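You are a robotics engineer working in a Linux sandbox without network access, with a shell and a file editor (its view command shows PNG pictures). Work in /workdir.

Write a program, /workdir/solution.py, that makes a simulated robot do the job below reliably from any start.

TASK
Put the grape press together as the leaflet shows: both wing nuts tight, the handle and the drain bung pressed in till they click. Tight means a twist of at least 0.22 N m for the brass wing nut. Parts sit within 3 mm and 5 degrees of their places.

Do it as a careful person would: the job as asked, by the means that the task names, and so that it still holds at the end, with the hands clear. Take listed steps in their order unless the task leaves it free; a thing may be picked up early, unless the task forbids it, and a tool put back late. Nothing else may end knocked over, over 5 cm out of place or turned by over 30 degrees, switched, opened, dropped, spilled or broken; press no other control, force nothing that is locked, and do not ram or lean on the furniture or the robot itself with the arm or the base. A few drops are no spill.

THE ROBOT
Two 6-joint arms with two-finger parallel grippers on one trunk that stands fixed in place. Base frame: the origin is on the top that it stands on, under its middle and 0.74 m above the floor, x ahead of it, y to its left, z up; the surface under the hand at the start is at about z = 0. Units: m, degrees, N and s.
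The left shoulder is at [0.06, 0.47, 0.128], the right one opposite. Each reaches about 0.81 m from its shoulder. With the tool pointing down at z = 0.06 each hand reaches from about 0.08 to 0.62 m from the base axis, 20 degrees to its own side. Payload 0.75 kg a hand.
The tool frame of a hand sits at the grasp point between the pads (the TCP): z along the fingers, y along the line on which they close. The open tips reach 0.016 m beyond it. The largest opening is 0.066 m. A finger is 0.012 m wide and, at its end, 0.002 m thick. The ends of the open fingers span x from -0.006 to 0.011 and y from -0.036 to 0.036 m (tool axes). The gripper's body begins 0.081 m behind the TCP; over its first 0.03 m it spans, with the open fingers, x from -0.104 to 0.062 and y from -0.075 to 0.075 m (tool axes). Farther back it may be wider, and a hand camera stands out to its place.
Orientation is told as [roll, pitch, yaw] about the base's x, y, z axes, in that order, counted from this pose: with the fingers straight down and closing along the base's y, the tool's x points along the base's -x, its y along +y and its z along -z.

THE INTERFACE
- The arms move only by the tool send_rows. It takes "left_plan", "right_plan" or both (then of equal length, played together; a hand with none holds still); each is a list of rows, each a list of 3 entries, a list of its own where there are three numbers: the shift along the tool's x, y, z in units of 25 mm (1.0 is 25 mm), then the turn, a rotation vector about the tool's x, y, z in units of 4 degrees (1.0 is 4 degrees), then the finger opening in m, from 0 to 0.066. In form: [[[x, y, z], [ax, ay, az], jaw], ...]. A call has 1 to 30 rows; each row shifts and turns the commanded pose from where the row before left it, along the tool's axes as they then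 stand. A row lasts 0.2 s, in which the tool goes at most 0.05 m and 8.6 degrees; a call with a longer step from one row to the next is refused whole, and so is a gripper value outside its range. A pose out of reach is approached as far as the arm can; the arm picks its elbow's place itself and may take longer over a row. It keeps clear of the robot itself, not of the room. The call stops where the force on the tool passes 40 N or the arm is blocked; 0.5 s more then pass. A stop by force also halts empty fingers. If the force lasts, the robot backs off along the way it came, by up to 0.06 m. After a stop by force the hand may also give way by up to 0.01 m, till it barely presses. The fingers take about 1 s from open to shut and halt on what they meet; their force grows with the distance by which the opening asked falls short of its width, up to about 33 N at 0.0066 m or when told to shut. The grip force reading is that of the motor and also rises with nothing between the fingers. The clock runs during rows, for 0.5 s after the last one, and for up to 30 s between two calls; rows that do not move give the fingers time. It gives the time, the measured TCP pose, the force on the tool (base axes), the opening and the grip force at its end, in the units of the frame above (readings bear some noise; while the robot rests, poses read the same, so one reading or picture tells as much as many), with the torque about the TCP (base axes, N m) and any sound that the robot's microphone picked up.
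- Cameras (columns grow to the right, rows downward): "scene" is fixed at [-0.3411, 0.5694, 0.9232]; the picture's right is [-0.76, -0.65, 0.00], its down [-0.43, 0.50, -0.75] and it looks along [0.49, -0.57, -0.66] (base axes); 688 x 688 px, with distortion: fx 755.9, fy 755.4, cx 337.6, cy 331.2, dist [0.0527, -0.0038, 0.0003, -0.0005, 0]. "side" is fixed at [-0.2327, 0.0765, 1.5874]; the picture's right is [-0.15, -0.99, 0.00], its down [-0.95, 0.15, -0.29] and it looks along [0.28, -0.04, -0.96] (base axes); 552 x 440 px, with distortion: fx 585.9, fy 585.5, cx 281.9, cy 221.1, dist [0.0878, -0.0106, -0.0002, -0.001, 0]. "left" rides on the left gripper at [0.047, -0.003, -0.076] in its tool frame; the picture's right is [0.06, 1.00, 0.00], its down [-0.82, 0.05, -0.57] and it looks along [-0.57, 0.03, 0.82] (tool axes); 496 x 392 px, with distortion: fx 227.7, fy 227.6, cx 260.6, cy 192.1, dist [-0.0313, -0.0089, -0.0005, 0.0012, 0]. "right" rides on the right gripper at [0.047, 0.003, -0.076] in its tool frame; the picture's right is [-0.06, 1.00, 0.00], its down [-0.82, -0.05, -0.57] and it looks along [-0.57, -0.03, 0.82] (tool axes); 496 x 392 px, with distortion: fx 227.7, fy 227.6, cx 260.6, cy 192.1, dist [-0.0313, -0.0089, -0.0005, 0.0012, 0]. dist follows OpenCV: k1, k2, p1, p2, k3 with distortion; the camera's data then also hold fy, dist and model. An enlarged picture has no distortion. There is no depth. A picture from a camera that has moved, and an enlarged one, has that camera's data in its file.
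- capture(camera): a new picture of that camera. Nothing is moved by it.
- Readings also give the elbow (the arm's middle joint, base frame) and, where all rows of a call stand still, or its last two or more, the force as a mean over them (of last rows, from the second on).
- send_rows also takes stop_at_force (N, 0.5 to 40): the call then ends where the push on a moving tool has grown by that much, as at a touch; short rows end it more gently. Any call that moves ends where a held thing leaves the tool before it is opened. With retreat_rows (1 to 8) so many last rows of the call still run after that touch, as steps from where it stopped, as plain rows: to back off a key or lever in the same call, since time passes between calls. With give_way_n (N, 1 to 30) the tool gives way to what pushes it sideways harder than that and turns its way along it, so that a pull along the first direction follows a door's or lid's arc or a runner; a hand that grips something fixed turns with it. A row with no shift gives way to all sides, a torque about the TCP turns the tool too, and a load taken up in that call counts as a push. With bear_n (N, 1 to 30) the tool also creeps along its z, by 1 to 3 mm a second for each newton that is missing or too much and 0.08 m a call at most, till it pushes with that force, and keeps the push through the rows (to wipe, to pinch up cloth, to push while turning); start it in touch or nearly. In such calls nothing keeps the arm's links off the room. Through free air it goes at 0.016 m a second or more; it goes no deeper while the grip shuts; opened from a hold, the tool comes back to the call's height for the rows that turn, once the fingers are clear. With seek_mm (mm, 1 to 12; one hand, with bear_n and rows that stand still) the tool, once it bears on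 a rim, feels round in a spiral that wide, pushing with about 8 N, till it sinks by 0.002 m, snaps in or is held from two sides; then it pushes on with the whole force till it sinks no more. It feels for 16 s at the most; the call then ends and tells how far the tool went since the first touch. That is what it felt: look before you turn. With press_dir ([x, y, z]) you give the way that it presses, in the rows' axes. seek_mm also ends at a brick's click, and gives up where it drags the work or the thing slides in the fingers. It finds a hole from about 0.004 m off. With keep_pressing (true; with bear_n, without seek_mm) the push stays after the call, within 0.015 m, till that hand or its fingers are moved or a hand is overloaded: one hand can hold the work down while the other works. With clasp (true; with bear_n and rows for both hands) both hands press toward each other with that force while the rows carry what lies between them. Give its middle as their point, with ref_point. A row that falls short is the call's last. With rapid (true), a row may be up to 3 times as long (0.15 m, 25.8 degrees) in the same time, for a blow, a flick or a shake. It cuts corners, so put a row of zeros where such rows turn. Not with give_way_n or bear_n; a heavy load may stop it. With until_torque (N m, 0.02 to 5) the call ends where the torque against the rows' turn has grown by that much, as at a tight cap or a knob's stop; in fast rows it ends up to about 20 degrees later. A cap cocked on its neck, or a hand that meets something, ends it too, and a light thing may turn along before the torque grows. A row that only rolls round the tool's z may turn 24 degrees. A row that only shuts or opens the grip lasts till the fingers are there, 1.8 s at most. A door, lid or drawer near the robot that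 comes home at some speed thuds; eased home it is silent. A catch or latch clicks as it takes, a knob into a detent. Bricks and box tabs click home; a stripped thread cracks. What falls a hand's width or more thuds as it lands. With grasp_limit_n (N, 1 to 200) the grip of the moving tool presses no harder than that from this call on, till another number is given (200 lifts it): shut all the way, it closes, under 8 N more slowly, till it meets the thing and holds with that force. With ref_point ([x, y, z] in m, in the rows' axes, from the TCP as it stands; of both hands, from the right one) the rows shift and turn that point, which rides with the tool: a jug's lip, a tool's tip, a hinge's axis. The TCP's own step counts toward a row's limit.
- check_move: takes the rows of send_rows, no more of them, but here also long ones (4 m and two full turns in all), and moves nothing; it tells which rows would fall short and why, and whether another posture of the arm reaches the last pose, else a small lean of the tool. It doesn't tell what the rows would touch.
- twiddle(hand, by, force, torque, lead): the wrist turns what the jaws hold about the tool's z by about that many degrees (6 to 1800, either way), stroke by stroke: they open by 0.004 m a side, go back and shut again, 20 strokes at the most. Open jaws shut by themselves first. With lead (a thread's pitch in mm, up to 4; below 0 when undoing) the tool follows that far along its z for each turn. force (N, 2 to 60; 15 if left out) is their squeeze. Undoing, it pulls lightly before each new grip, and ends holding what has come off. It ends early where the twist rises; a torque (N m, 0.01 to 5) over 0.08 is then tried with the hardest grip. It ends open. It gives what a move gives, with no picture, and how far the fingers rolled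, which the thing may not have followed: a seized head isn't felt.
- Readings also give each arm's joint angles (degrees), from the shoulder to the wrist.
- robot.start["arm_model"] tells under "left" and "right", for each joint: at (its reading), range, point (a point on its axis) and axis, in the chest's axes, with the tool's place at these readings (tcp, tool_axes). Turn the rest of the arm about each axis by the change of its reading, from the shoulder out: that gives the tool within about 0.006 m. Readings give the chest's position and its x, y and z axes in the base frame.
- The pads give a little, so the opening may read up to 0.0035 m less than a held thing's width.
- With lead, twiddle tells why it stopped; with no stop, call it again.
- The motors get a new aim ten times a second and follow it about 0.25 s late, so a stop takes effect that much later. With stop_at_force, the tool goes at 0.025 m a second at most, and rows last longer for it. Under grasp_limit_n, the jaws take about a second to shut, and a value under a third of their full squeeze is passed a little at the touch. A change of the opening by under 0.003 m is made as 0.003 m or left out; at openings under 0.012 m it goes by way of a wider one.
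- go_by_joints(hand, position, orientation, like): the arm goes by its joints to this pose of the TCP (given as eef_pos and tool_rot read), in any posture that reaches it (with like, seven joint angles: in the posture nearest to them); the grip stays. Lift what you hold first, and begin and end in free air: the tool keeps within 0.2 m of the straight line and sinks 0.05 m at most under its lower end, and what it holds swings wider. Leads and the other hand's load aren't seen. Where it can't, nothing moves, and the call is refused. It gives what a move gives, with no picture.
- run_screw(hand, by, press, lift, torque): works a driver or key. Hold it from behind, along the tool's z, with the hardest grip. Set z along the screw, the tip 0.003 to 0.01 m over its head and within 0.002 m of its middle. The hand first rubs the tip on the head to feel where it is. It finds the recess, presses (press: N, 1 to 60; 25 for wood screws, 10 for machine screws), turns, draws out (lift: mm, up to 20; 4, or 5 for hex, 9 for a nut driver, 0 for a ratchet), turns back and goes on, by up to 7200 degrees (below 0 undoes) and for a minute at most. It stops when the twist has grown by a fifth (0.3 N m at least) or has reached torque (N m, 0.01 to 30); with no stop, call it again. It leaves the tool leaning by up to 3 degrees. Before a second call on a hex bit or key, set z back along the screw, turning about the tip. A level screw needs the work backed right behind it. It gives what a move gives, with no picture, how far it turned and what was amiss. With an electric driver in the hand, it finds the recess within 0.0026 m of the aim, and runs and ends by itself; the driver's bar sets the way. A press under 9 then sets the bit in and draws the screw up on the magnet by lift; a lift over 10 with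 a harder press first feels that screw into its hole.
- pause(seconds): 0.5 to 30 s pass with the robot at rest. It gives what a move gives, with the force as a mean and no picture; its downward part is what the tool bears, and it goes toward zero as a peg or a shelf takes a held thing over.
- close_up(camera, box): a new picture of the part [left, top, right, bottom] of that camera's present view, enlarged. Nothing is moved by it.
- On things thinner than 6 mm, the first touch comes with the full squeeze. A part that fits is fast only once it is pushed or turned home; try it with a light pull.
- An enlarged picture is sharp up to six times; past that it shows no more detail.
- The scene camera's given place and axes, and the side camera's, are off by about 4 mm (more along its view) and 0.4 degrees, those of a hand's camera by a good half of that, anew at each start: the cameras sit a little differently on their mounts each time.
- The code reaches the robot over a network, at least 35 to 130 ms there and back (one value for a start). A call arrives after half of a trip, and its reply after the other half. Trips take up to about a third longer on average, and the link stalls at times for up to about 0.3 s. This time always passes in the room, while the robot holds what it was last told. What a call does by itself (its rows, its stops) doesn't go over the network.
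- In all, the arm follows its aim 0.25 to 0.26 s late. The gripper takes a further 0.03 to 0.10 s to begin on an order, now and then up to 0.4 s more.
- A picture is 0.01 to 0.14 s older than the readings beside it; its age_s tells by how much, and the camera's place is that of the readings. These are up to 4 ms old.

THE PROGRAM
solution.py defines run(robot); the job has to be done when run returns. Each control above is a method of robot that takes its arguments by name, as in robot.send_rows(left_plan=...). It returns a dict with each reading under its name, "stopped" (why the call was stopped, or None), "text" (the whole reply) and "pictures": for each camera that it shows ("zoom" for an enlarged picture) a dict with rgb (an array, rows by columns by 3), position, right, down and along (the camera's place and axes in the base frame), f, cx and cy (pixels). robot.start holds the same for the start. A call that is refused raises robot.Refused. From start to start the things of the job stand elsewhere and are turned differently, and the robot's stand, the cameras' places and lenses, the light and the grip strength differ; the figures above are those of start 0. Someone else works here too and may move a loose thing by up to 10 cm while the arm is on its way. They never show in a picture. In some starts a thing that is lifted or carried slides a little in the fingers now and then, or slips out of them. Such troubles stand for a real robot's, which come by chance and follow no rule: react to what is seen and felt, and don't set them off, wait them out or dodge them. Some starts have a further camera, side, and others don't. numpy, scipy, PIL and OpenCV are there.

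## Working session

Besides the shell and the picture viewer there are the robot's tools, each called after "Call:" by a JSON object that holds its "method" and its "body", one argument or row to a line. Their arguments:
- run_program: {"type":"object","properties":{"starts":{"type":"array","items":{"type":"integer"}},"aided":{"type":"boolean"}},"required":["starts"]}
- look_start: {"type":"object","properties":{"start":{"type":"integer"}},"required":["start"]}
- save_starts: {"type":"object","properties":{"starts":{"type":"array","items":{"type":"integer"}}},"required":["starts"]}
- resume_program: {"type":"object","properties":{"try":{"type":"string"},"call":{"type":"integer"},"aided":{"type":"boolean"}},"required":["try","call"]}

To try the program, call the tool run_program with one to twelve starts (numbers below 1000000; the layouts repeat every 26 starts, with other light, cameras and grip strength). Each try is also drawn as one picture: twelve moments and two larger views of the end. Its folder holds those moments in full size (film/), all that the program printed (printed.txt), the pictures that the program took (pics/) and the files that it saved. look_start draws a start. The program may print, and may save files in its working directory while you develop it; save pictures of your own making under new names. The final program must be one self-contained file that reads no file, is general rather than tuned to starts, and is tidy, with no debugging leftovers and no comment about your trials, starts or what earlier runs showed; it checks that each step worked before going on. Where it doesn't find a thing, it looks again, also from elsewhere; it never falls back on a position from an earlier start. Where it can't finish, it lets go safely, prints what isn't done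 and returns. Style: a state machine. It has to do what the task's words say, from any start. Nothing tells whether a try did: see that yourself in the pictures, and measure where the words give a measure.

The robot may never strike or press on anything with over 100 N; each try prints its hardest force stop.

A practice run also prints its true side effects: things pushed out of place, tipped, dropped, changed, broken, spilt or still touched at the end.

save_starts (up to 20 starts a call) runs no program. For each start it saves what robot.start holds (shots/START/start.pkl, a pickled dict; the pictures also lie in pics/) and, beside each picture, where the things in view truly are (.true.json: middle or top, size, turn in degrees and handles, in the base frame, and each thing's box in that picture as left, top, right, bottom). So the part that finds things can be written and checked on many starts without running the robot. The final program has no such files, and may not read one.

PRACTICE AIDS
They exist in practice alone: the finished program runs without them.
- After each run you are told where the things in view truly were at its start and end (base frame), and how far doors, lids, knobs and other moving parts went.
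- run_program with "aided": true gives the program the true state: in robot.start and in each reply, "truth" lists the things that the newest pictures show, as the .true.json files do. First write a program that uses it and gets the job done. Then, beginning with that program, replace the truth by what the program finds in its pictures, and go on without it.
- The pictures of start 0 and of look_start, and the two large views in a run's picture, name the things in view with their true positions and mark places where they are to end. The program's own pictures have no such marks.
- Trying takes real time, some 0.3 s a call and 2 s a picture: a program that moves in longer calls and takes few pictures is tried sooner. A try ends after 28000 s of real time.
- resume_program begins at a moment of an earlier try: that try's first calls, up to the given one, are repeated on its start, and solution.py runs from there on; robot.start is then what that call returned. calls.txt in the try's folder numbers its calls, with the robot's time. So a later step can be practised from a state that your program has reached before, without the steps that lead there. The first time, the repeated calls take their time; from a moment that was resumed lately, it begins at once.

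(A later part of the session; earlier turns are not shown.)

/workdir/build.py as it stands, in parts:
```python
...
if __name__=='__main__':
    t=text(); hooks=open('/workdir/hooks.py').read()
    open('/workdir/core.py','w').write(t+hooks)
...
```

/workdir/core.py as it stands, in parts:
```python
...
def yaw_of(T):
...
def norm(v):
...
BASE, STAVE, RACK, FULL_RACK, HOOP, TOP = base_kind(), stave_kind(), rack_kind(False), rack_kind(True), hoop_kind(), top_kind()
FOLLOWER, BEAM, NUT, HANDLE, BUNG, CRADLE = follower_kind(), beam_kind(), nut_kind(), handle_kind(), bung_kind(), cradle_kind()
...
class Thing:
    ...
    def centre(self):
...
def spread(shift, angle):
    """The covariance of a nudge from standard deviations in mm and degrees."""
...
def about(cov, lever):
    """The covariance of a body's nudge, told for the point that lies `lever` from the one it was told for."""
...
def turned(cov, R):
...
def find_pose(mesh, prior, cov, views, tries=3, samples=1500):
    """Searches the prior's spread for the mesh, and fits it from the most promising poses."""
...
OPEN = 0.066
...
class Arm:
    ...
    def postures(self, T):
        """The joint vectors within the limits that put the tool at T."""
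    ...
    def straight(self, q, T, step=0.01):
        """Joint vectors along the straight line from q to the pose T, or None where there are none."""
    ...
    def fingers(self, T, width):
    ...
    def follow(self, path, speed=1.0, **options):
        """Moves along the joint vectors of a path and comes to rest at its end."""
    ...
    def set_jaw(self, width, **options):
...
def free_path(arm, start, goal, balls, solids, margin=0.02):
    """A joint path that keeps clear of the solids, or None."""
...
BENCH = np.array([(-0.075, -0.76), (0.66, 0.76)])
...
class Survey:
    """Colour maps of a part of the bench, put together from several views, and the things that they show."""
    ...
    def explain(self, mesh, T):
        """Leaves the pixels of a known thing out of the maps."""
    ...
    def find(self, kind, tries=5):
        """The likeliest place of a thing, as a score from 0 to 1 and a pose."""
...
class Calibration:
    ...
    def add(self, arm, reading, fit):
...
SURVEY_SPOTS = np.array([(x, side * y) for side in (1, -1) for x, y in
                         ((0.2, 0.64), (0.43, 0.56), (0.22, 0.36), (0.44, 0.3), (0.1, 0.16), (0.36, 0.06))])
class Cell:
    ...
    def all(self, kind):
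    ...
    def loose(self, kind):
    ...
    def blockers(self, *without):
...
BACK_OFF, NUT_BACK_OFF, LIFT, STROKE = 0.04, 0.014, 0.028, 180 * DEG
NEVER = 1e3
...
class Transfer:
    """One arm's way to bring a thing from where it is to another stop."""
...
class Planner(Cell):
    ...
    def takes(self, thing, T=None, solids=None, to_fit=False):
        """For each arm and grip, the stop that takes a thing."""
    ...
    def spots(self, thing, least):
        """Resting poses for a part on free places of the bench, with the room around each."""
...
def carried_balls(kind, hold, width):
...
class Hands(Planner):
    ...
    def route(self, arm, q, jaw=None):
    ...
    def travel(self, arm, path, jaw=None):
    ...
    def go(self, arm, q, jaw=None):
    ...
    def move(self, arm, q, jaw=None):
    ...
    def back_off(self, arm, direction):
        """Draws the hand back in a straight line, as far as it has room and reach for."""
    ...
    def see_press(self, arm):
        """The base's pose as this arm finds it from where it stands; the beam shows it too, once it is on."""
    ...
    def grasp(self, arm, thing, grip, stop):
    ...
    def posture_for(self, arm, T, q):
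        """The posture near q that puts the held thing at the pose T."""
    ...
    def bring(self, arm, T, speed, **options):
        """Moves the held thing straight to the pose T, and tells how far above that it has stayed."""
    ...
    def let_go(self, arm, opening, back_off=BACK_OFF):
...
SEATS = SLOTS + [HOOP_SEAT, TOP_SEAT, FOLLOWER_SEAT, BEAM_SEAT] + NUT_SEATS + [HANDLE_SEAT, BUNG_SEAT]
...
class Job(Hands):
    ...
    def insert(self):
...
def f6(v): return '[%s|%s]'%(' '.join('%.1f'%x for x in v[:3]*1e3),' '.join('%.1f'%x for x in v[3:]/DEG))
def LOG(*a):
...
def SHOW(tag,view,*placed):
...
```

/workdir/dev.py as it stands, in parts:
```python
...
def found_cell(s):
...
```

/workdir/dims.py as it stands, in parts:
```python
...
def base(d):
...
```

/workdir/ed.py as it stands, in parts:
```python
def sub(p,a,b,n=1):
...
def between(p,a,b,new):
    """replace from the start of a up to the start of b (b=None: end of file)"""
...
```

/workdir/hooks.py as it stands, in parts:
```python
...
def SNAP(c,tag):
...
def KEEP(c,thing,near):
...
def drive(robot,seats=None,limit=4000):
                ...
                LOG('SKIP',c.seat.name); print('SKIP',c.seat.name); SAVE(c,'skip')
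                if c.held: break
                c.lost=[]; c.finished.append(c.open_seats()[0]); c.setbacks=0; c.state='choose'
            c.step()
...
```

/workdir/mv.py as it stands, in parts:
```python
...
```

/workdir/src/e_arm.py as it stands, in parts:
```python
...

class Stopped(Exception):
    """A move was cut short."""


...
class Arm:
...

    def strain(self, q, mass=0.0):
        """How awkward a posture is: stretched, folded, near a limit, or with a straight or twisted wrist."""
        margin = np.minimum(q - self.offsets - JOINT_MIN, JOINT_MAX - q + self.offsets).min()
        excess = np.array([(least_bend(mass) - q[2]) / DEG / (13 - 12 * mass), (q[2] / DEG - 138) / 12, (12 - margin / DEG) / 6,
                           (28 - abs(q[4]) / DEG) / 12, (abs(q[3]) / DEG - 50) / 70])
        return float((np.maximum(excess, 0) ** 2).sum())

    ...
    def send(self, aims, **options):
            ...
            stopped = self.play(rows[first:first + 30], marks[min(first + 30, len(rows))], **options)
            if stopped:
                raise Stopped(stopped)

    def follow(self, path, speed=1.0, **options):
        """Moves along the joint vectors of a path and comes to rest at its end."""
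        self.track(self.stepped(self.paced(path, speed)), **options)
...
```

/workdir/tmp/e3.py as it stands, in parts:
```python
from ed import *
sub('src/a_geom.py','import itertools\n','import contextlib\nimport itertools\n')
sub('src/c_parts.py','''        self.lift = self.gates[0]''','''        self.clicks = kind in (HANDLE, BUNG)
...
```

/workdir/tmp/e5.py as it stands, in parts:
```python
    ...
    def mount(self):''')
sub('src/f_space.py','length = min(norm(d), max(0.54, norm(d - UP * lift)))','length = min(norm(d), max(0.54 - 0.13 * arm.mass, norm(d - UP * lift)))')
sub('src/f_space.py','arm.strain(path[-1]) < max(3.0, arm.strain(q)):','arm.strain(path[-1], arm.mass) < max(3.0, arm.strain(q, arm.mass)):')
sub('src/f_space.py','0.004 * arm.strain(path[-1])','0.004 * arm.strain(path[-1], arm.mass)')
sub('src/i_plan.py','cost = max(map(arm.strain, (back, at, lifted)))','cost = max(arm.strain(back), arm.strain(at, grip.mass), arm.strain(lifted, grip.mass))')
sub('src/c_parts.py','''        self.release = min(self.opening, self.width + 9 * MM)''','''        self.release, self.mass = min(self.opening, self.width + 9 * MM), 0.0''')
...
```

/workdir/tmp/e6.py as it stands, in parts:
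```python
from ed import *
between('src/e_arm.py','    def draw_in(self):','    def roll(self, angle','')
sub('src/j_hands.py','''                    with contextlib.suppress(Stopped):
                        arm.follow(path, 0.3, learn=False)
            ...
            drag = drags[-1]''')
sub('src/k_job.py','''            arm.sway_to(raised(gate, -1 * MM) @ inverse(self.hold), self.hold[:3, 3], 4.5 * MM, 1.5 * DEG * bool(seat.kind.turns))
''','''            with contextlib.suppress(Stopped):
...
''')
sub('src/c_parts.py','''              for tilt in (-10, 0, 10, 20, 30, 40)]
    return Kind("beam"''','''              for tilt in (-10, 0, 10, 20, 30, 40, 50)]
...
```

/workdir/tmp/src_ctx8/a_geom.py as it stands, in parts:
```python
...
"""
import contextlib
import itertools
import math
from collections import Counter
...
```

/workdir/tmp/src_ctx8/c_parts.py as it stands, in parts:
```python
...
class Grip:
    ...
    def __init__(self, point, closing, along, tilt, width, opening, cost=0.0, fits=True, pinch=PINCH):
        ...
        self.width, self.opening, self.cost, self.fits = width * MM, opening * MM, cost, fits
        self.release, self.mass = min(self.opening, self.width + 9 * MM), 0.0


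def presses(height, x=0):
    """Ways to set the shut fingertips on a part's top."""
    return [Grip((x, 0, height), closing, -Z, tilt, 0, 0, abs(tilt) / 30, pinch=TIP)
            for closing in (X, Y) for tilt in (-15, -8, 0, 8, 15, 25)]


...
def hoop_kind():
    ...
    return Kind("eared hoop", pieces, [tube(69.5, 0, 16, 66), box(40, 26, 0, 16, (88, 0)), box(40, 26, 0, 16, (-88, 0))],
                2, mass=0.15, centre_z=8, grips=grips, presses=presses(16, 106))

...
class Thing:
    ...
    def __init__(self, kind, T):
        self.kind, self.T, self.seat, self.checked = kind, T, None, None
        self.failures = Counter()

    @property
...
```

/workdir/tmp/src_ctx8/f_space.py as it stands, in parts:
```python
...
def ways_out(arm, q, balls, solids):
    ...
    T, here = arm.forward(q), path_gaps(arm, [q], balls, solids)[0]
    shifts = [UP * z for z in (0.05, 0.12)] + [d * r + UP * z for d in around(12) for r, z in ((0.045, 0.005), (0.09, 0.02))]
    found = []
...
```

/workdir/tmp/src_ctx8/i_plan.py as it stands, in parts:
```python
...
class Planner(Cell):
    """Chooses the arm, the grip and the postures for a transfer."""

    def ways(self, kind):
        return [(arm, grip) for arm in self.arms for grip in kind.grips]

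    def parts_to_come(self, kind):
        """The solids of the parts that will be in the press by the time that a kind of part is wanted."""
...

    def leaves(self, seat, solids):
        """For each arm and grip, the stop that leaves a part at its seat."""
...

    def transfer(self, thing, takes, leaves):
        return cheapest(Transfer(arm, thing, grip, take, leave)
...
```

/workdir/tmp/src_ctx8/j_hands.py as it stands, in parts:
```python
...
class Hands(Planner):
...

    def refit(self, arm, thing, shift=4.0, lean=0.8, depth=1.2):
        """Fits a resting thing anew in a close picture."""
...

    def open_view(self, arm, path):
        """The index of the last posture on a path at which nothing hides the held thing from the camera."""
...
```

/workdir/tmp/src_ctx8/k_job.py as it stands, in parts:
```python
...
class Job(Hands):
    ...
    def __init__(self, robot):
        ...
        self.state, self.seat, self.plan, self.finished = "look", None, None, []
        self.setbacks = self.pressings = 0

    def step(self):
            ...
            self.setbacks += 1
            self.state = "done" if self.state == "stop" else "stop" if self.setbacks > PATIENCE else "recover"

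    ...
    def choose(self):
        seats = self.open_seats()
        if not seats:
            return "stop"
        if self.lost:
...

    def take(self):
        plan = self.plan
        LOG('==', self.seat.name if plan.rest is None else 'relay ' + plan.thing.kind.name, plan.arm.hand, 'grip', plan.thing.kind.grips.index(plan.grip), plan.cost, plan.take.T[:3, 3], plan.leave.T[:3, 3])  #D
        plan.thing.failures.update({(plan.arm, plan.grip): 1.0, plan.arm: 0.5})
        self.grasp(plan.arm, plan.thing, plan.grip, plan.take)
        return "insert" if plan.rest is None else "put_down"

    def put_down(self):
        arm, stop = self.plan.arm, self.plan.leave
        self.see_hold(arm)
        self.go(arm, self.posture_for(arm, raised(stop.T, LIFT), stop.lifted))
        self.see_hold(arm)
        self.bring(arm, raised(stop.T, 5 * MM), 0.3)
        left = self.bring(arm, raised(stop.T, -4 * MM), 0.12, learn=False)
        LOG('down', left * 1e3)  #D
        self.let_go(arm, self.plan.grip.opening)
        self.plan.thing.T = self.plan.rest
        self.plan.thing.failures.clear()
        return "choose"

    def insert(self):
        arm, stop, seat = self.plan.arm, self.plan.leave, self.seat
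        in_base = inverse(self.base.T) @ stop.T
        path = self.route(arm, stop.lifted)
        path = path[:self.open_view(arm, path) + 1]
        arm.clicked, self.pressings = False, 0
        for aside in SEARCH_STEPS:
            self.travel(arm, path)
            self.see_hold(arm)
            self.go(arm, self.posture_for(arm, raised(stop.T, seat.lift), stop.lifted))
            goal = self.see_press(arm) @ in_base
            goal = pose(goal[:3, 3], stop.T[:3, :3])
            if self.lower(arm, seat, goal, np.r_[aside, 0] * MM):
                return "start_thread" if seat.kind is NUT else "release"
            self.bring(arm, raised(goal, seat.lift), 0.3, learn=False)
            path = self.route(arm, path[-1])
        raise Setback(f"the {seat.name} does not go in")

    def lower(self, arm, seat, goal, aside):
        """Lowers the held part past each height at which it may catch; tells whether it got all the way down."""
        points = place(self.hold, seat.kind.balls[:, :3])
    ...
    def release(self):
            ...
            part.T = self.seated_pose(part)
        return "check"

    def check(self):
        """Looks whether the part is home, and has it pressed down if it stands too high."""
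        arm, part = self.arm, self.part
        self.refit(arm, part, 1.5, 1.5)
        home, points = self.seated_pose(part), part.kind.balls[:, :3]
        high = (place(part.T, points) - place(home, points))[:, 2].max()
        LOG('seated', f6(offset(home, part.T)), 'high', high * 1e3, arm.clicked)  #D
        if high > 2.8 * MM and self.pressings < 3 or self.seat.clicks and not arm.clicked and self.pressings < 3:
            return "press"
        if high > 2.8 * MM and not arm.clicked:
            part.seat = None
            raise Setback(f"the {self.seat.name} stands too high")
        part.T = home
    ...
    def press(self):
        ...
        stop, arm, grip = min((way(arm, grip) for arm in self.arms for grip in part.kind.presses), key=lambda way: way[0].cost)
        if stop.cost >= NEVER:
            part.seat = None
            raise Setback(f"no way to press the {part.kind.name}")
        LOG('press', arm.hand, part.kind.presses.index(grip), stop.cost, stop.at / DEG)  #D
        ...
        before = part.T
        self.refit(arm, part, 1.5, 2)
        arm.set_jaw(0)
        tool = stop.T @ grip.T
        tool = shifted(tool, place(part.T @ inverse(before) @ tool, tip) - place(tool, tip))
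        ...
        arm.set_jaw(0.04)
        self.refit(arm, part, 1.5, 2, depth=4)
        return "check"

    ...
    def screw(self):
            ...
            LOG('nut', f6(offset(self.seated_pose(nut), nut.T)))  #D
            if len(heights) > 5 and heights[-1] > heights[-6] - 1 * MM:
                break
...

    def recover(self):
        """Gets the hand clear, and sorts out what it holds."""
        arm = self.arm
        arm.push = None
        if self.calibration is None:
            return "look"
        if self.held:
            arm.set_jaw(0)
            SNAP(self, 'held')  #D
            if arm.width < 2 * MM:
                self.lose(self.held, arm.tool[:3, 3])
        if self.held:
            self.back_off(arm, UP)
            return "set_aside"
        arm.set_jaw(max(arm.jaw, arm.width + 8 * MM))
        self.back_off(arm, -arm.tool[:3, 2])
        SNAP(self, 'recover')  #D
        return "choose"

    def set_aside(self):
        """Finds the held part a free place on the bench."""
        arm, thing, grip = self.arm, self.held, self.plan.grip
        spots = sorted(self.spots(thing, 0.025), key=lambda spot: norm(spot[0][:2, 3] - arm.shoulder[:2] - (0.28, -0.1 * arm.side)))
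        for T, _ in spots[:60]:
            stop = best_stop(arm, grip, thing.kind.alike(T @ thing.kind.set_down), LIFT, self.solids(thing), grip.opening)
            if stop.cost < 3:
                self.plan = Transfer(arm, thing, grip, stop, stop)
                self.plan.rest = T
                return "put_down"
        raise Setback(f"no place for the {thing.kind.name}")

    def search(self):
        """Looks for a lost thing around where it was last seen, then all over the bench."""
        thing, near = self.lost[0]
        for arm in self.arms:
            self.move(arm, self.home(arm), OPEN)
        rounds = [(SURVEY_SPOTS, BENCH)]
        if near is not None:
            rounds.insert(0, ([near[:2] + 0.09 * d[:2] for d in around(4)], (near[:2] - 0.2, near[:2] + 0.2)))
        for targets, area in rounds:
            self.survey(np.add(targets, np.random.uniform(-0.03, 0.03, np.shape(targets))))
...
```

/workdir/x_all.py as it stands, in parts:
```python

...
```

```bash
cd /workdir && ./lg 036_start39 150 | grep -B14 -A6 -m1 "hold eared hoop .*\] 0\.[012]"; ls runs/036_start39/v | grep -E "^06[12]"; ./py mv.py 036_start39 3 420 0619 0628 0629 0630 0631 0632
```

```text
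601 1069 over [2.9 -0.8 22.8|0.1 -0.1 -0.1]
602 1071 gate [2.9 5.0 -1.2|0.7 -0.6 0.3]
605 1075 hold stave [1.3 0.5 -0.3|-0.3 0.7 0.1] 0.65 414 w 10.80
607 1077 base [-0.2 0.4 -0.8|-0.0 0.0 -0.0] 0.61 221
610 1081 over [0.1 -1.1 20.2|-0.4 0.2 -0.1]
611 1083 gate [-0.1 0.9 -4.2|0.1 0.0 0.5]
612 1085 down [1.0 1.1 1.0|0.2 -0.2 0.1]
616 1089 refit stave [-0.0 -0.1 0.6|-0.1 -0.1 0.3] 0.67 386
616 1089 seated [-0.0 -0.1 0.6|-0.1 -0.1 0.3] high 0.58 False
616 1089 share [('l', 0, np.float64(3.4))]
616 1089 == eared hoop left grip 2 3.40 [ 0.42  0.11 -0.  ] [ 0.29 -0.05  0.12]
619 1097 refit eared hoop [6.0 5.0 -2.5|0.0 1.3 1.2] 0.66 700
621 1101 at [5.6 2.3 3.6|0.4 -0.9 0.7] q [-46.62  18.81 111.55  39.87  36.94 -80.17]
625 1106 shut [0.4 0.9 0.2|0.1 0.1 0.0] 42.10 32.30
628 1112 hold eared hoop [7.3 1.9 7.1|-5.5 -0.8 4.7] 0.10 572 w 42.40
628 1112 hold eared hoop [-6.2 -2.2 1.1|8.3 11.6 -4.6] 0.14 514 w 42.40
628 1112 SETBACK insert eared hoop the eared hoop has slipped ['see_hold']
631 1113 snap held left [0.28 0.03 0.21] w 42.40
633 1116 hold eared hoop [5.1 1.2 4.9|-3.1 4.4 3.1] 0.10 575 w 42.40
633 1116 hold eared hoop [-6.4 -1.6 1.6|7.9 11.5 -4.9] 0.14 533 w 42.40
633 1116 SETBACK put_down eared hoop the eared hoop has slipped ['see_hold']
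0616_refit_stave.jpg
0616_refit_stave.npz
0619_refit_eared_hoop.jpg
0619_refit_eared_hoop.npz
0628_hold_eared_hoop.jpg
0628_hold_eared_hoop.npz
4
```

View /workdir/tmp/a.png

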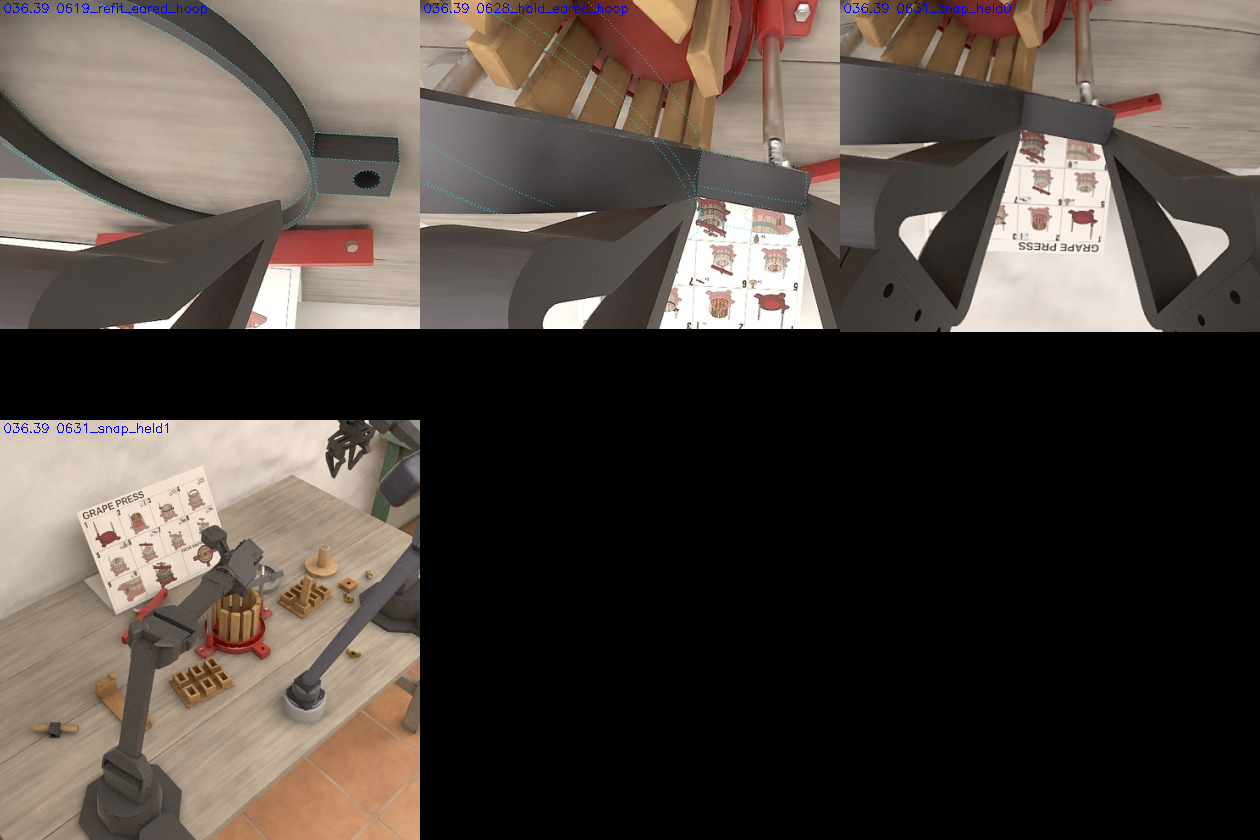

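```bash
cd /workdir && rm -rf tmp/src_ctx9 && cp -r src tmp/src_ctx9 && sed -n 1,26p src/a_geom.py && cat > tmp/e1.py <<'E'
import sys; sys.path.insert(0,'/workdir')
from ed import *
# ---- arm
sub('src/e_arm.py','''    def strain(self, q, mass=0.0):
        """How awkward a posture is: stretched, folded, near a limit, or with a straight or twisted wrist."""
        margin = np.minimum(q - self.offsets - JOINT_MIN, JOINT_MAX - q + self.offsets).min()
        excess = np.array([(least_bend(mass) - q[2]) / DEG / (13 - 12 * mass), (q[2] / DEG - 138) / 12, (12 - margin / DEG) / 6,
                           (28 - abs(q[4]) / DEG) / 12, (abs(q[3]) / DEG - 50) / 70])''','''    def strain(self, q, mass=0.0):
        """How awkward a posture is: stretched, overloaded, folded, near a limit, or with a straight or twisted wrist."""
        margin = np.minimum(q - self.offsets - JOINT_MIN, JOINT_MAX - q + self.offsets).min()
        excess = np.array([(least_bend(mass) - q[2]) / DEG / (13 - 12 * mass), (shoulder_torque(q, mass) - 9.6) / 0.5,
                           (q[2] / DEG - 138) / 12, (12 - margin / DEG) / 6, (28 - abs(q[4]) / DEG) / 12,
                           (abs(q[3]) / DEG - 50) / 70])''')
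sub('src/e_arm.py','''class Stopped(Exception):''','''def shoulder_torque(q, mass):
    """The torque in N m that holds the arm up with a load."""
    slope = q[1] + q[2]
    elbow, forearm = UPPER_ARM[0] * math.cos(q[1]) + UPPER_ARM[2] * math.sin(q[1]), FOREARM * math.sin(slope)
    hand = math.cos(slope) * math.cos(q[3]) * math.sin(q[4]) + math.sin(slope) * math.cos(q[4])
    return 9.81 * (1.982 * elbow + 1.167 * forearm + 0.0712 * hand + 1.75 * mass * (elbow + forearm + 0.21 * hand))


class Stopped(Exception):''')
sub('src/e_arm.py','''            if stopped:
                raise Stopped(stopped)
''','''            if stopped:
                if "force" in stopped and self.q[2] < least_bend(self.mass) + 5 * DEG:
                    self.daring = max(self.daring - 9 * DEG, -5 * DEG)
                raise Stopped(stopped)
''')
# ---- space
sub('src/f_space.py','''    shifts = [UP * z for z in (0.05, 0.12)] + [d * r + UP * z for d in around(12) for r, z in ((0.045, 0.005), (0.09, 0.02))]''',
'''    shifts = [UP * z for z in (0.05, 0.09, 0.12)]
    shifts += [d * r + UP * z for d in around(24) for r, z in ((0.045, 0.005), (0.09, 0.02))]''')
# ---- parts
sub('src/c_parts.py','''def presses(height, x=0):
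    """Ways to set the shut fingertips on a part's top."""
    return [Grip((x, 0, height), closing, -Z, tilt, 0, 0, abs(tilt) / 30, pinch=TIP)
            for closing in (X, Y) for tilt in (-15, -8, 0, 8, 15, 25)]
''','''def presses(height, x=0, tilts=(-15, -8, 0, 8, 15, 25, 35)):
    """Ways to set the shut fingertips on a part's top."""
    return [Grip((x, 0, height), closing, -Z, tilt, 0, 0, abs(tilt) / 30, pinch=TIP)
            for closing in ((X, Y, -X, -Y) if x else (X, Y)) for tilt in tilts]
''')
sub('src/c_parts.py','presses=presses(16, 106))','presses=presses(16, 107, (-45, -35, 30, 38, 46)))')
sub('src/c_parts.py','''        self.release, self.mass = min(self.opening, self.width + 9 * MM), 0.0
''','''        self.release, self.mass = min(self.opening, self.width + 9 * MM), 0.0

    def at(self, T):
        """The same grip with the tool at another pose."""
        grip = copy.copy(self)
        grip.T = T
        return grip
''')
sub('src/c_parts.py','''        self.failures = Counter()
''','''        self.failures, self.missed = Counter(), 0
''')
sub('src/a_geom.py','import contextlib\n','import contextlib\nimport copy\n')
# ---- plan
between('src/i_plan.py','    def leaves(self, seat, solids):','    def transfer(self','''    def leave(self, arm, grip, seat, solids):
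        """The stop that leaves a part at its seat."""
        T, surcharge = raised(self.base.T @ seat.T, seat.slide), self.attempts[seat, arm, grip]
        if seat.kind is not NUT:
            return best_stop(arm, grip, seat.kind.alike(T), seat.lift, solids, grip.release, surcharge)
        poses = [T @ flat_pose(0, 0, yaw * DEG) for yaw in range(0, 360, 15)]
        stop = best_stop(arm, grip, poses, seat.lift, solids, grip.release, 0.0, NUT_BACK_OFF, STROKE + 12 * DEG)
        stop.cost = 2.5 * stop.cost + surcharge
        return stop

    def leaves(self, seat, solids):
        return [self.leave(arm, grip, seat, solids) if grip.fits else Stop() for arm, grip in self.ways(seat.kind)]

''')
sub('src/i_plan.py','''    """Chooses the arm, the grip and the postures for a transfer."""
''','''    """Chooses the arm, the grip and the postures for a transfer."""

    def __init__(self, robot):
        super().__init__(robot)
        self.attempts = Counter()
''')
# ---- hands
between('src/j_hands.py','    def refit(self','    def open_view(','''    def refit(self, arm, thing, shift=4.0, lean=0.8, depth=1.2, others=()):
        """Fits a resting thing anew in a close picture; where it shows badly, more widely and from other poses too."""
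        kind, fits = thing.kind, []
        picture = self.close_photo(arm, place(thing.T, kind.balls[:, :3]), 3 * shift * MM)
        view = self.view(picture, self.blockers(thing))
        cov = spread((shift, shift, depth), (lean, lean, max(1.5, 0.04 * shift / kind.radius)))

        def fit_at(T, scale):
            return find_pose(kind.mesh, T, about(cov * scale ** 2, T[:3, 3] - place(T, kind.centre)), [view])
        starts = [thing.T] if thing.T[2, 2] > 0.7 else [thing.T, spun(thing.T, thing.centre, math.pi)]
        fit = max((fit_at(T, 1) for T in starts), key=lambda fit: fit.share)
        if kind is NUT:
            others = [spun(thing.T, thing.centre, angle * DEG) for angle in range(20, 180, 20)]
        if fit.share < 0.52:
            fits = [fit_at(T, 2) for T in [thing.T, *others]]
        LOG('refit', kind.name, f6(offset(thing.T, fit.T)), fit.share, fit.count, *[round(f.share, 2) for f in fits])  #D
        fit = max([fit] + [other for other in fits if other.count > 40], key=lambda other: other.share + 0.07 * (other is fit))
        SHOW('refit ' + kind.name, view, (kind.mesh, fit.T))  #D
        if fit.share < 0.3 or fit.count < 40:
            thing.missed += 1
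            if thing.seat is None or thing.missed > 2:
                self.lose(thing, thing.centre)
            raise Setback(f"the {kind.name} is not where it was")
        thing.T, thing.missed = fit.T, 0

    def lose(self, thing, near):
        """Notes that a thing has to be looked for, first of all near a point."""
        if thing is self.held:
            self.held = self.holder = self.arm.load = None
        self.things.remove(thing)
        thing.seat, thing.missed = None, 0
        self.lost.append((thing, near))

    def see_hold(self, arm):
        """Measures how the held thing sits in the fingers; it may have slid, or swung about the line between them."""
        kind, best = self.held.kind, None
        picture = self.close_photo(arm, place(arm.tool @ self.hold, kind.balls[:, :3]), 0.012)
        view, tool = self.view(picture, self.blockers(self.held)), arm.forward(picture.reading + arm.offsets)
        droop = np.r_[0, 0, 0, np.cross(place(self.hold, kind.centre) - PINCH * MM, tool[2, :3])] * 4 * DEG / 0.07
        for swing, scale in [(0, 1), (0, 3)] + [(sign * swing, 2) for swing in (15, 30, 45, 65, 85) for sign in (1, -1)]:
            hold = pose(PINCH * MM, rot_y(swing * DEG)) @ pose(-PINCH * MM) @ self.hold
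            cov = spread((2 * scale, 0.7, 2 * scale), (1.5, 4 * scale, 1.5)) + np.outer(droop, droop)
            cov = turned(about(cov, hold[:3, 3] - PINCH * MM), tool[:3, :3])
            fit = find_pose(kind.mesh, tool @ hold, cov, [view], 2 + scale, 1500 * scale)
            LOG('hold', kind.name, f6(offset(self.hold, inverse(tool) @ fit.T)), fit.share, fit.count, 'w', arm.width * 1e3)  #D
            if best is None or fit.share > best.share + 0.05 and fit.count > 40:
                best = fit
            if best.share > (0.38 if scale == 3 else 0.5):
                break
        SHOW('hold ' + kind.name, view, (kind.mesh, best.T))  #D
        if best.share < 0.35 or best.count < 40:
            raise Setback(f"the {kind.name} has slipped")
        self.hold = inverse(tool) @ best.T

''')
E
python3 tmp/e1.py; cat ed.py
```

```text
"""Assembles the grape press with both arms.

The program is a state machine.  Every part is found by fitting a small mesh
model to the pictures.  The hand cameras' views of the bolted base calibrate
each arm, and a friction model of the joints lets it stop where it is wanted.
"""
import contextlib
import itertools
import math
from collections import Counter

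import cv2
import numpy as np
from scipy.ndimage import distance_transform_edt
from scipy.optimize import linear_sum_assignment
from scipy.spatial import ConvexHull
from scipy.spatial.transform import Rotation

MM = 1e-3
DEG = math.pi / 180
UP = np.array([0.0, 0.0, 1.0])
HANDS = ("left", "right")


# ---------------------------------------------------------------- poses

def sub(p,a,b,n=1):
    p='/workdir/'+p; s=open(p).read(); assert a in s,(p,a); open(p,'w').write(s.replace(a,b) if n==0 else s.replace(a,b,n))
def between(p,a,b,new):
    """replace from the start of a up to the start of b (b=None: end of file)"""
    p='/workdir/'+p; s=open(p).read(); i=s.index(a); j=len(s) if b is None else s.index(b,i+1); open(p,'w').write(s[:i]+new+s[j:])
```

```bash
cd /workdir && cat > tmp/e2.py <<'E'
import sys; sys.path.insert(0,'/workdir')
from ed import *
K='src/k_job.py'
sub(K,"self.setbacks = self.pressings = 0","self.setbacks = self.mishaps = self.pressings = 0")
sub(K,'''            self.state = "done" if self.state == "stop" else "stop" if self.setbacks > PATIENCE else "recover"''',
'''            self.state = "recover" if self.setbacks < PATIENCE + 6 else "done" if self.state == "stop" else "stop"''')
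sub(K,'''        if not seats:
            return "stop"''','''        if not seats or self.setbacks > PATIENCE:
            return "stop"''')
between(K,'    def take(self):','    def lower(self','''    def take(self):
        plan = self.plan
        arm, thing, grip = plan.arm, plan.thing, plan.grip
        LOG('==', self.seat.name if plan.rest is None else 'relay ' + plan.thing.kind.name, plan.arm.hand, 'grip', plan.thing.kind.grips.index(plan.grip), plan.cost, plan.take.T[:3, 3], plan.leave.T[:3, 3])  #D
        thing.failures.update({(arm, grip): 1.0, arm: 0.5})
        balls = carried_balls(thing.kind, inverse(grip.T), grip.width)
        if free_path(arm, plan.take.lifted, plan.leave.lifted, balls, self.solids(thing)) is None:
            self.attempts[self.seat, arm, grip] += 2 * (plan.rest is None)
            raise Setback(f"no free path for the {thing.kind.name}")
        self.mishaps = 0
        self.grasp(arm, thing, grip, plan.take)
        self.attempts[self.seat, arm, grip] += plan.rest is None
        return "insert" if plan.rest is None else "put_down"

    def has_slid(self):
        """Looks at the held part, and tells whether it sits too far off for the plan to hold good."""
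        self.see_hold(self.arm)
        slip = offset(self.plan.grip.T, inverse(self.hold))
        return norm(slip[:3]) > 8 * MM or norm(slip[3:]) > 10 * DEG

    def put_down(self):
        arm, stop = self.plan.arm, self.plan.leave
        for arrived in (False, True):
            with contextlib.suppress(Setback):
                if self.has_slid():
                    return "set_aside"
            if not arrived:
                self.go(arm, self.posture_for(arm, raised(stop.T, LIFT), stop.lifted))
        self.bring(arm, raised(stop.T, 5 * MM), 0.3)
        left = self.bring(arm, raised(stop.T, -4 * MM), 0.12, learn=False)
        LOG('down', left * 1e3)  #D
        self.let_go(arm, self.plan.grip.opening)
        self.plan.thing.T = self.plan.rest
        self.plan.thing.failures.clear()
        return "choose"

    def insert(self):
        arm, stop, seat = self.plan.arm, self.plan.leave, self.seat
        in_base = inverse(self.base.T) @ stop.T
        path = self.route(arm, stop.lifted)
        path = path[:self.open_view(arm, path) + 1]
        arm.clicked, self.pressings = False, 0
        for aside in SEARCH_STEPS:
            self.travel(arm, path)
            if self.has_slid():
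                return "replan"
            self.go(arm, self.posture_for(arm, raised(stop.T, seat.lift), stop.lifted))
            goal = self.see_press(arm) @ in_base
            goal = pose(goal[:3, 3], stop.T[:3, :3])
            if self.lower(arm, seat, goal, np.r_[aside, 0] * MM):
                return "start_thread" if seat.kind is NUT else "release"
            self.bring(arm, raised(goal, seat.lift), 0.3, learn=False)
            path = self.route(arm, path[-1])
        self.mishaps += 3
        raise Setback(f"the {seat.name} does not go in")

    def replan(self):
        """Suits the way into the seat to how the part now sits in the fingers."""
        plan = self.plan
        plan.grip = plan.grip.at(inverse(self.hold))
        stop = self.leave(plan.arm, plan.grip, self.seat, self.solids(self.held))
        LOG('replan', stop.cost)  #D
        if stop.cost > 6 or self.seat.kind is NUT:
            return "set_aside"
        plan.leave = stop
        return "insert"

''')
sub(K,'''        self.refit(arm, part, 1.5, 1.5)
        home, points''','''        self.refit_in_seat(arm, part)
        home, points''')
sub(K,'''    def check(self):''','''    def refit_in_seat(self, arm, part):
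        """Fits a part that may have come to rest anywhere on the way down to its seat."""
        home, top = self.seated_pose(part), self.seat.slide + self.seat.gates[-1]
        self.refit(arm, part, 1.5, 1.5, 2, [raised(home, z) for z in np.arange(0, min(top, 0.07) + MM, 0.012)])

    def check(self):''')
sub(K,'''        self.refit(arm, part, 1.5, 2)
        arm.set_jaw(0)
''','''        self.refit_in_seat(arm, part)
        if abs(part.T[2, 3] - before[2, 3]) > 8 * MM:
            return "check"
        arm.set_jaw(0)
''')
sub(K,'''        self.refit(arm, part, 1.5, 2, depth=4)
        return "check"''','''        return "check"''')
sub(K,'''        if high > 2.8 * MM and self.pressings < 3 or self.seat.clicks and not arm.clicked and self.pressings < 3:
            return "press"
        if high > 2.8 * MM and not arm.clicked:
            part.seat = None
''','''        if self.pressings < 4 and (high > 2.8 * MM or self.seat.clicks and not arm.clicked):
            return "press"
        if high > 2.8 * MM and not arm.clicked:
            part.seat = None
''')
sub(K,'''        if stop.cost >= NEVER:
            part.seat = None
            raise Setback(f"no way to press''','''        if stop.cost >= NEVER:
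            part.seat = None if self.setbacks > 1 else part.seat
            raise Setback(f"no way to press''')
sub(K,'''            if len(heights) > 5 and heights[-1] > heights[-6] - 1 * MM:''','''            if len(heights) > 9 and min(heights[-2:]) > max(heights[-10:-6]) - 1 * MM:''')
between(K,'    def recover(self):',None,'''    def recover(self):
        """Gets the hand clear, and goes on with what it holds or sets that aside."""
        arm = self.arm
        arm.push = None
        if not self.things:
            return "look"
        if self.held:
            arm.set_jaw(0)
            SNAP(self, 'held')  #D
            if arm.width < 2 * MM:
                self.lose(self.held, arm.tool[:3, 3])
        if not self.held:
            arm.set_jaw(max(arm.jaw, arm.width + 8 * MM))
            self.back_off(arm, -arm.tool[:3, 2])
            SNAP(self, 'recover')  #D
            return "choose"
        self.mishaps += 1
        T, seat = arm.tool @ self.hold, self.base.T @ self.seat.T
        depth = seat[2, 3] + self.seat.slide + self.seat.lift - T[2, 3]
        if norm((T - seat)[:2, 3]) < 15 * MM and depth > 0:
            self.bring(arm, raised(T, depth), 0.25, learn=False)
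        else:
            self.back_off(arm, UP)
        return "set_aside" if self.mishaps > 2 else "insert" if self.plan.rest is None else "put_down"

    def set_aside(self):
        """Finds the held part a free place on the bench."""
        arm, thing, best = self.arm, self.held, None
        grip, solids = self.plan.grip.at(inverse(self.hold)), self.solids(thing)
        handy = arm.shoulder[:2] + (0.28, -0.1 * arm.side) + np.random.uniform(-0.05, 0.05, 2)
        for index, (T, _) in enumerate(sorted(self.spots(thing, 0.025), key=lambda spot: norm(spot[0][:2, 3] - handy))[:300]):
            stop = best_stop(arm, grip, thing.kind.alike(T @ thing.kind.set_down), LIFT, solids, grip.opening)
            if best is None or stop.cost < best.leave.cost:
                best = Transfer(arm, thing, grip, stop, stop)
                best.rest = T
            if best.leave.cost < 1.5 + index / 20:
                break
        LOG('aside', best and best.leave.cost, best and best.rest[:3, 3])  #D
        if best is None or best.leave.cost >= NEVER:
            raise Setback(f"no place for the {thing.kind.name}")
        self.plan = best
        return "put_down"

    def search(self):
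        """Looks for a lost thing around where it was last seen, then all over the bench."""
        thing, near = self.lost[0]
        for arm in self.arms:
            self.move(arm, self.home(arm), OPEN)
        rounds, self.pictures = [(SURVEY_SPOTS, BENCH)], []
        if near is not None:
            rounds.insert(0, ([near[:2] + 0.09 * d[:2] for d in around(4)], (near[:2] - 0.2, near[:2] + 0.2)))
        for targets, area in rounds:
            self.survey(np.add(targets, np.random.uniform(-0.03, 0.03, np.shape(targets))))
            KEEP(self, thing, near)  #D
            survey = Survey([self.view(picture) for picture in self.pictures], area)
            for other in self.things:
                survey.explain(other.kind.mesh, other.T)
            found = [(*survey.find(thing.kind), None)]
            if near is not None:
                survey = Survey([self.view(picture, self.blockers()) for picture in self.pictures], area)
                guesses = [(thing.T, None)] + [(self.base.T @ self.seat.T, self.seat)] * (thing.kind is self.seat.kind)
                found += [(share - 0.07, T, seat) for guess, seat in guesses for share, T in [survey.check(thing.kind, guess)]]
            LOG('search', thing.kind.name, [(round(score, 2), None if T is None else (place(T, thing.kind.centre), T[:3, 2])) for score, T, _ in found], 'near', near)  #D
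            score, T, seat = max(found, key=lambda candidate: candidate[0])
            if score > 0.36:
                in_seat = self.seat is not None and norm((T - self.base.T @ self.seat.T)[:2, 3]) < 6 * MM
                thing.T, thing.seat = T, self.seat if in_seat and thing.kind is self.seat.kind else None
                thing.failures.clear()
                self.things.append(thing)
                self.lost.pop(0)
                return "choose"
        self.setbacks += 3
        raise Setback(f"the {thing.kind.name} is not to be found")

    def stop(self):
        """Sets down what a hand may still hold, and takes both hands clear."""
        if self.held:
            arm = self.arm
            path = arm.straight(arm.q, raised(arm.tool, -place(arm.tool @ self.hold, self.held.kind.balls[:, :3])[:, 2].min()))
            with contextlib.suppress(Stopped):
                arm.follow(path or [arm.q, arm.q], 0.15, stop_at_force=20)
            self.let_go(arm, OPEN)
        for arm in self.arms[::-1] if self.arm is self.arms[1] else self.arms:
            self.arm = arm
            self.go(arm, self.home(arm), OPEN)
        return "done"


def run(robot):
    job = Job(robot)
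    while job.state != "done":
        job.step()
    for seat in job.open_seats():
        print("Not done:", seat.name)
''')
sub(K,'''            found = [(*survey.find(thing.kind), None)]
''','''            found = [survey.find(thing.kind)]
''')
sub(K,'''                guesses = [(thing.T, None)] + [(self.base.T @ self.seat.T, self.seat)] * (thing.kind is self.seat.kind)
                found += [(share - 0.07, T, seat) for guess, seat in guesses for share, T in [survey.check(thing.kind, guess)]]
''','''                guesses = [thing.T] + [self.base.T @ self.seat.T] * (thing.kind is self.seat.kind)
                found += [(share - 0.07, T) for share, T in (survey.check(thing.kind, guess) for guess in guesses)]
''')
sub(K,"for score, T, _ in found], 'near'","for score, T in found], 'near'")
sub(K,"score, T, seat = max(found, key=lambda candidate: candidate[0])","score, T = max(found, key=lambda pair: pair[0])")
sub('hooks.py',"""                if c.held: break
""","""                if c.held: c.step()
""")
E
python3 tmp/e2.py && python3 build.py x_all.py && cat dev.py | sed -n '/^LAY/,$p' | head -60; (./py tmp/p3.py 2 3 5 6 7 9 > tmp/p3a.txt 2>&1 & ./py tmp/p3.py 12 14 16 19 22 23 > tmp/p3b.txt 2>&1; wait); cat tmp/p3a.txt tmp/p3b.txt
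```

```text
LAY=[2,3,5,6,7,9,12,14,16,19,22,23]
def shot(f):
    z=np.load(f); d=dict(rgb=cv2.imdecode(z['jpg'],1),f=z['f'][0],fy=z['f'][1],cx=z['c'][0],cy=z['c'][1])
    if len(z['dist']): d['dist']=z['dist']
    p=Picture(d,z['cam'],z['white']); p.width=float(z['width']); p.tool=z['tool']; return p,z['Ts']
def shots(pat):
    import glob; return [shot(f) for f in sorted(glob.glob('/workdir/runs/'+pat+'.npz'))]
2 29s [relay wing nut r6 0.7 (0.10,-0.12) 3s] | eare l3 4.3 | top  r4 1.7 | foll r2 0.2 | [relay beam l6 0.7 (0.10,0.03) 3s] | beam r6 5.4 | left r2 5.8 | righ r0 0.2 | [relay handle l18 0.9 (0.10,0.06) 8s] | hand r4 1.7 | bung r3 0.5
3 33s [relay beam r2 0.2 (0.37,-0.51) 1s] | stav l4 3.6 | eare l3 5.9 | top  r3 1.6 | foll r2 0.2 | beam r9 0.8 | left r2 6.1 | righ r0 0.1 | [relay handle l17 0.3 (0.25,0.06) 15s] | hand r3 1.6 | bung r3 0.5
5 59s eare l3 4.2 | top  r3 1.6 | foll r2 0.2 | FAIL no way to fit the beam | left r1 5.7 | righ r0 0.2 | [relay handle l9 1.0 (0.46,0.03) 21s] | hand r4 3.5 | [relay bung r8 7.3 (0.34,-0.46) 13s] | bung r3 0.5
6 27s [relay stave l2 0.1 (0.22,0.00) 2s] | [relay stave r11 1.1 (0.10,-0.06) 3s] | eare r5 3.7 | top  r0 1.6 | foll r2 0.3 | [relay beam l9 0.5 (0.19,-0.03) 1s] | beam r8 0.3 | [relay wing nut r4 1.9 (0.37,-0.33) 1s] | left r0 0.2 | righ r0 0.2 | [relay handle l17 0.4 (0.28,0.03) 4s] | hand r2 0.8 | bung r3 1.1
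7 25s eare l2 3.8 | top  r3 1.6 | foll r2 0.2 | [relay beam r4 4.7 (0.34,-0.24) 3s] | beam r11 1.4 | [relay wing nut r3 0.8 (0.13,0.03) 1s] | left l0 1.3 | righ r0 0.2 | [relay handle l9 0.5 (0.13,0.03) 6s] | hand r2 0.7 | bung r3 0.9
9 33s [relay beam l2 0.0 (0.49,0.51) 1s] | stav r4 5.3 | eare l0 2.5 | top  r2 3.5 | [relay follower r2 0.2 (0.10,-0.12) 1s] | foll l3 1.7 | beam l9 0.7 | [relay wing nut r6 7.5 (0.13,-0.06) 5s] | left l0 0.1 | [relay wing nut r0 1.0 (0.13,-0.06) 4s] | righ l2 5.9 | [relay handle l17 0.5 (0.43,0.54) 2s] | hand l1 0.8 | [relay bung r6 0.5 (0.12,0.01) 6s] | bung r5 0.8
12 27s [relay beam l5 0.9 (0.10,-0.06) 2s] | stav l5 5.2 | stav l4 3.7 | eare l3 4.4 | top  r3 1.6 | foll r2 0.2 | beam r10 0.8 | [relay wing nut r5 19.9 (0.34,-0.33) 6s] | left r2 5.8 | righ r0 0.1 | [relay handle l9 0.7 (0.13,-0.00) 5s] | hand r1 0.6 | bung r3 0.5
14 24s [relay beam l4 0.6 (0.49,0.33) 2s] | eare l4 2.5 | top  r4 1.8 | foll r3 1.2 | beam l12 3.5 | [relay wing nut r6 1.2 (0.10,-0.06) 2s] | left l0 0.4 | righ r0 0.2 | [relay handle l18 0.5 (0.28,0.30) 3s] | hand l3 1.4 | bung r5 0.9
16 29s stav r5 3.7 | eare l4 2.4 | top  l2 2.9 | [relay follower r2 0.2 (0.13,-0.03) 1s] | foll l2 0.2 | beam l10 0.8 | [relay wing nut r0 0.8 (0.13,0.00) 1s] | left l0 0.1 | [relay wing nut r0 0.1 (0.16,-0.06) 5s] | righ l2 7.3 | [relay handle l14 0.9 (0.43,0.54) 2s] | hand l1 0.7 | bung r5 1.8
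19 31s eare l0 2.5 | top  r2 3.3 | [relay follower r4 0.8 (0.10,0.15) 2s] | foll l2 0.1 | beam l9 0.8 | [relay wing nut r3 1.3 (0.13,0.00) 1s] | left l0 0.1 | [relay wing nut r4 1.6 (0.10,0.12) 5s] | righ l2 6.0 | [relay handle l9 0.1 (0.46,0.54) 2s] | hand l1 0.7 | [relay bung r6 1.1 (0.12,0.01) 6s] | bung r5 0.8
22 34s [relay beam l2 0.1 (0.49,0.54) 1s] | stav r4 5.9 | eare l0 2.5 | top  r2 3.5 | [relay follower r2 0.2 (0.13,-0.03) 1s] | foll l2 0.2 | beam l9 0.8 | [relay wing nut r0 0.9 (0.13,0.00) 1s] | left l0 0.1 | [relay wing nut r0 0.1 (0.13,-0.06) 4s] | righ l2 6.2 | [relay handle l5 0.1 (0.46,0.42) 2s] | hand l1 0.7 | [relay bung r6 0.4 (0.12,0.01) 6s] | bung r5 0.8
23 25s [relay stave r1 0.2 (0.13,0.00) 1s] | eare l4 2.5 | top  r2 3.7 | [relay follower r4 0.9 (0.10,0.15) 2s] | foll l2 0.1 | beam l9 0.7 | [relay wing nut r0 0.3 (0.13,0.00) 1s] | left l0 0.1 | [relay wing nut r4 1.4 (0.10,0.06) 4s] | righ l2 5.2 | [relay handle l13 0.6 (0.43,0.54) 2s] | hand l1 0.8 | bung r5 0.8
```

```bash
cd /workdir; cat > tmp/p5.py <<'E'
from dev import *
import core,time
c=found_cell(5)
for t in c.things:
    if t.kind is not STAVE: print(t.kind.name, t.centre.round(3), round(yaw_of(t.T)/DEG))
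# fast-forward
for seat in SEATS[:15]:
    th=c.loose(seat.kind)[0]; th.seat=seat; th.T=c.base.T@seat.T; c.finished.append(seat)
beam=c.all(BEAM)[0]
print([(a.hand[0],BEAM.grips.index(g),round(s.cost,1)) for (a,g),s in zip(c.ways(BEAM),c.takes(beam)) if s.cost<NEVER])
for arm in c.arms:
  for g in BEAM.grips:
    for T in BEAM.alike(beam.T):
        for q in arm.postures(T@g.T):
            if q[4]>0: print(arm.hand[0],BEAM.grips.index(g),(q/DEG).round(),'g2 %.1f'%shoulder_torque(q,.3),'strain %.1f'%arm.strain(q,.3))
E
./py tmp/p5.py
```

```text
base [ 0.29 -0.1  -0.  ] 0
leaflet [ 0.53 -0.07  0.1 ] 1
rack [0.19 0.05 0.01] 103
rack [ 0.14 -0.24  0.01] 103
beam [0.34 0.32 0.06] 157
follower [ 0.46 -0.53  0.03] 1
eared hoop [0.41 0.01 0.01] 84
top hoop [ 0.36 -0.32  0.01] 1
cradle [0.33 0.32 0.02] 158
handle [0.54 0.28 0.01] -73
block [ 0.21 -0.48  0.01] 0
wing nut [ 0.27 -0.54  0.01] 45
wing nut [ 0.35 -0.47  0.01] 154
bung [ 0.18 -0.55  0.01] -6
[('l', 0, 0.0), ('l', 1, 0.0), ('l', 2, 0.0), ('l', 3, 0.0), ('l', 4, 0.6), ('l', 5, 3.9), ('l', 6, 0.0), ('l', 7, 0.0), ('l', 8, 0.0), ('l', 9, 0.0), ('l', 10, 0.0), ('l', 11, 0.0), ('l', 12, 0.0)]
l 0 [-27.   6. 114.  -1.  70.  -4.] g2 6.2 strain 0.0
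l 1 [-28.  -0. 122.  -0.  59.  -5.] g2 5.7 strain 0.0
l 2 [-29.  -6. 129.   1.  47.  -7.] g2 5.1 strain 0.0
l 3 [-29. -12. 137.   4.  35. -10.] g2 4.6 strain 0.0
l 4 [-30. -16. 145.  11.  22. -17.] g2 4.2 strain 0.6
l 5 [-32. -18. 152.  42.   9. -48.] g2 3.8 strain 3.9
l 6 [-21.  -4. 119. -11.  65. -83.] g2 5.5 strain 0.0
l 6 [-35.  -2. 118.  11.  67.  73.] g2 5.6 strain 0.0
l 7 [-27.  -4. 119.  -0.  65. -95.] g2 5.5 strain 0.0
l 7 [-28.  -4. 119.  -0.  65.  84.] g2 5.5 strain 0.0
l 8 [ -34.   -3.  118.   11.   67. -106.] g2 5.5 strain 0.0
l 8 [-22.  -4. 119. -11.  65.  96.] g2 5.5 strain 0.0
l 9 [ -40.   -1.  117.   20.   71. -115.] g2 5.7 strain 0.0
l 9 [-15.  -3. 120. -22.  67. 107.] g2 5.5 strain 0.0
l 10 [ -45.    3.  116.   28.   76. -124.] g2 5.8 strain 0.0
l 10 [ -9.  -0. 120. -31.  71. 117.] g2 5.5 strain 0.0
l 11 [ -50.    7.  115.   35.   81. -130.] g2 6.0 strain 0.0
l 11 [ -4.   3. 120. -39.  76. 125.] g2 5.7 strain 0.0
l 12 [ -54.   12.  114.   41.   87. -136.] g2 6.3 strain 0.0
l 12 [  0.   7. 120. -46.  81. 132.] g2 5.8 strain 0.0
```

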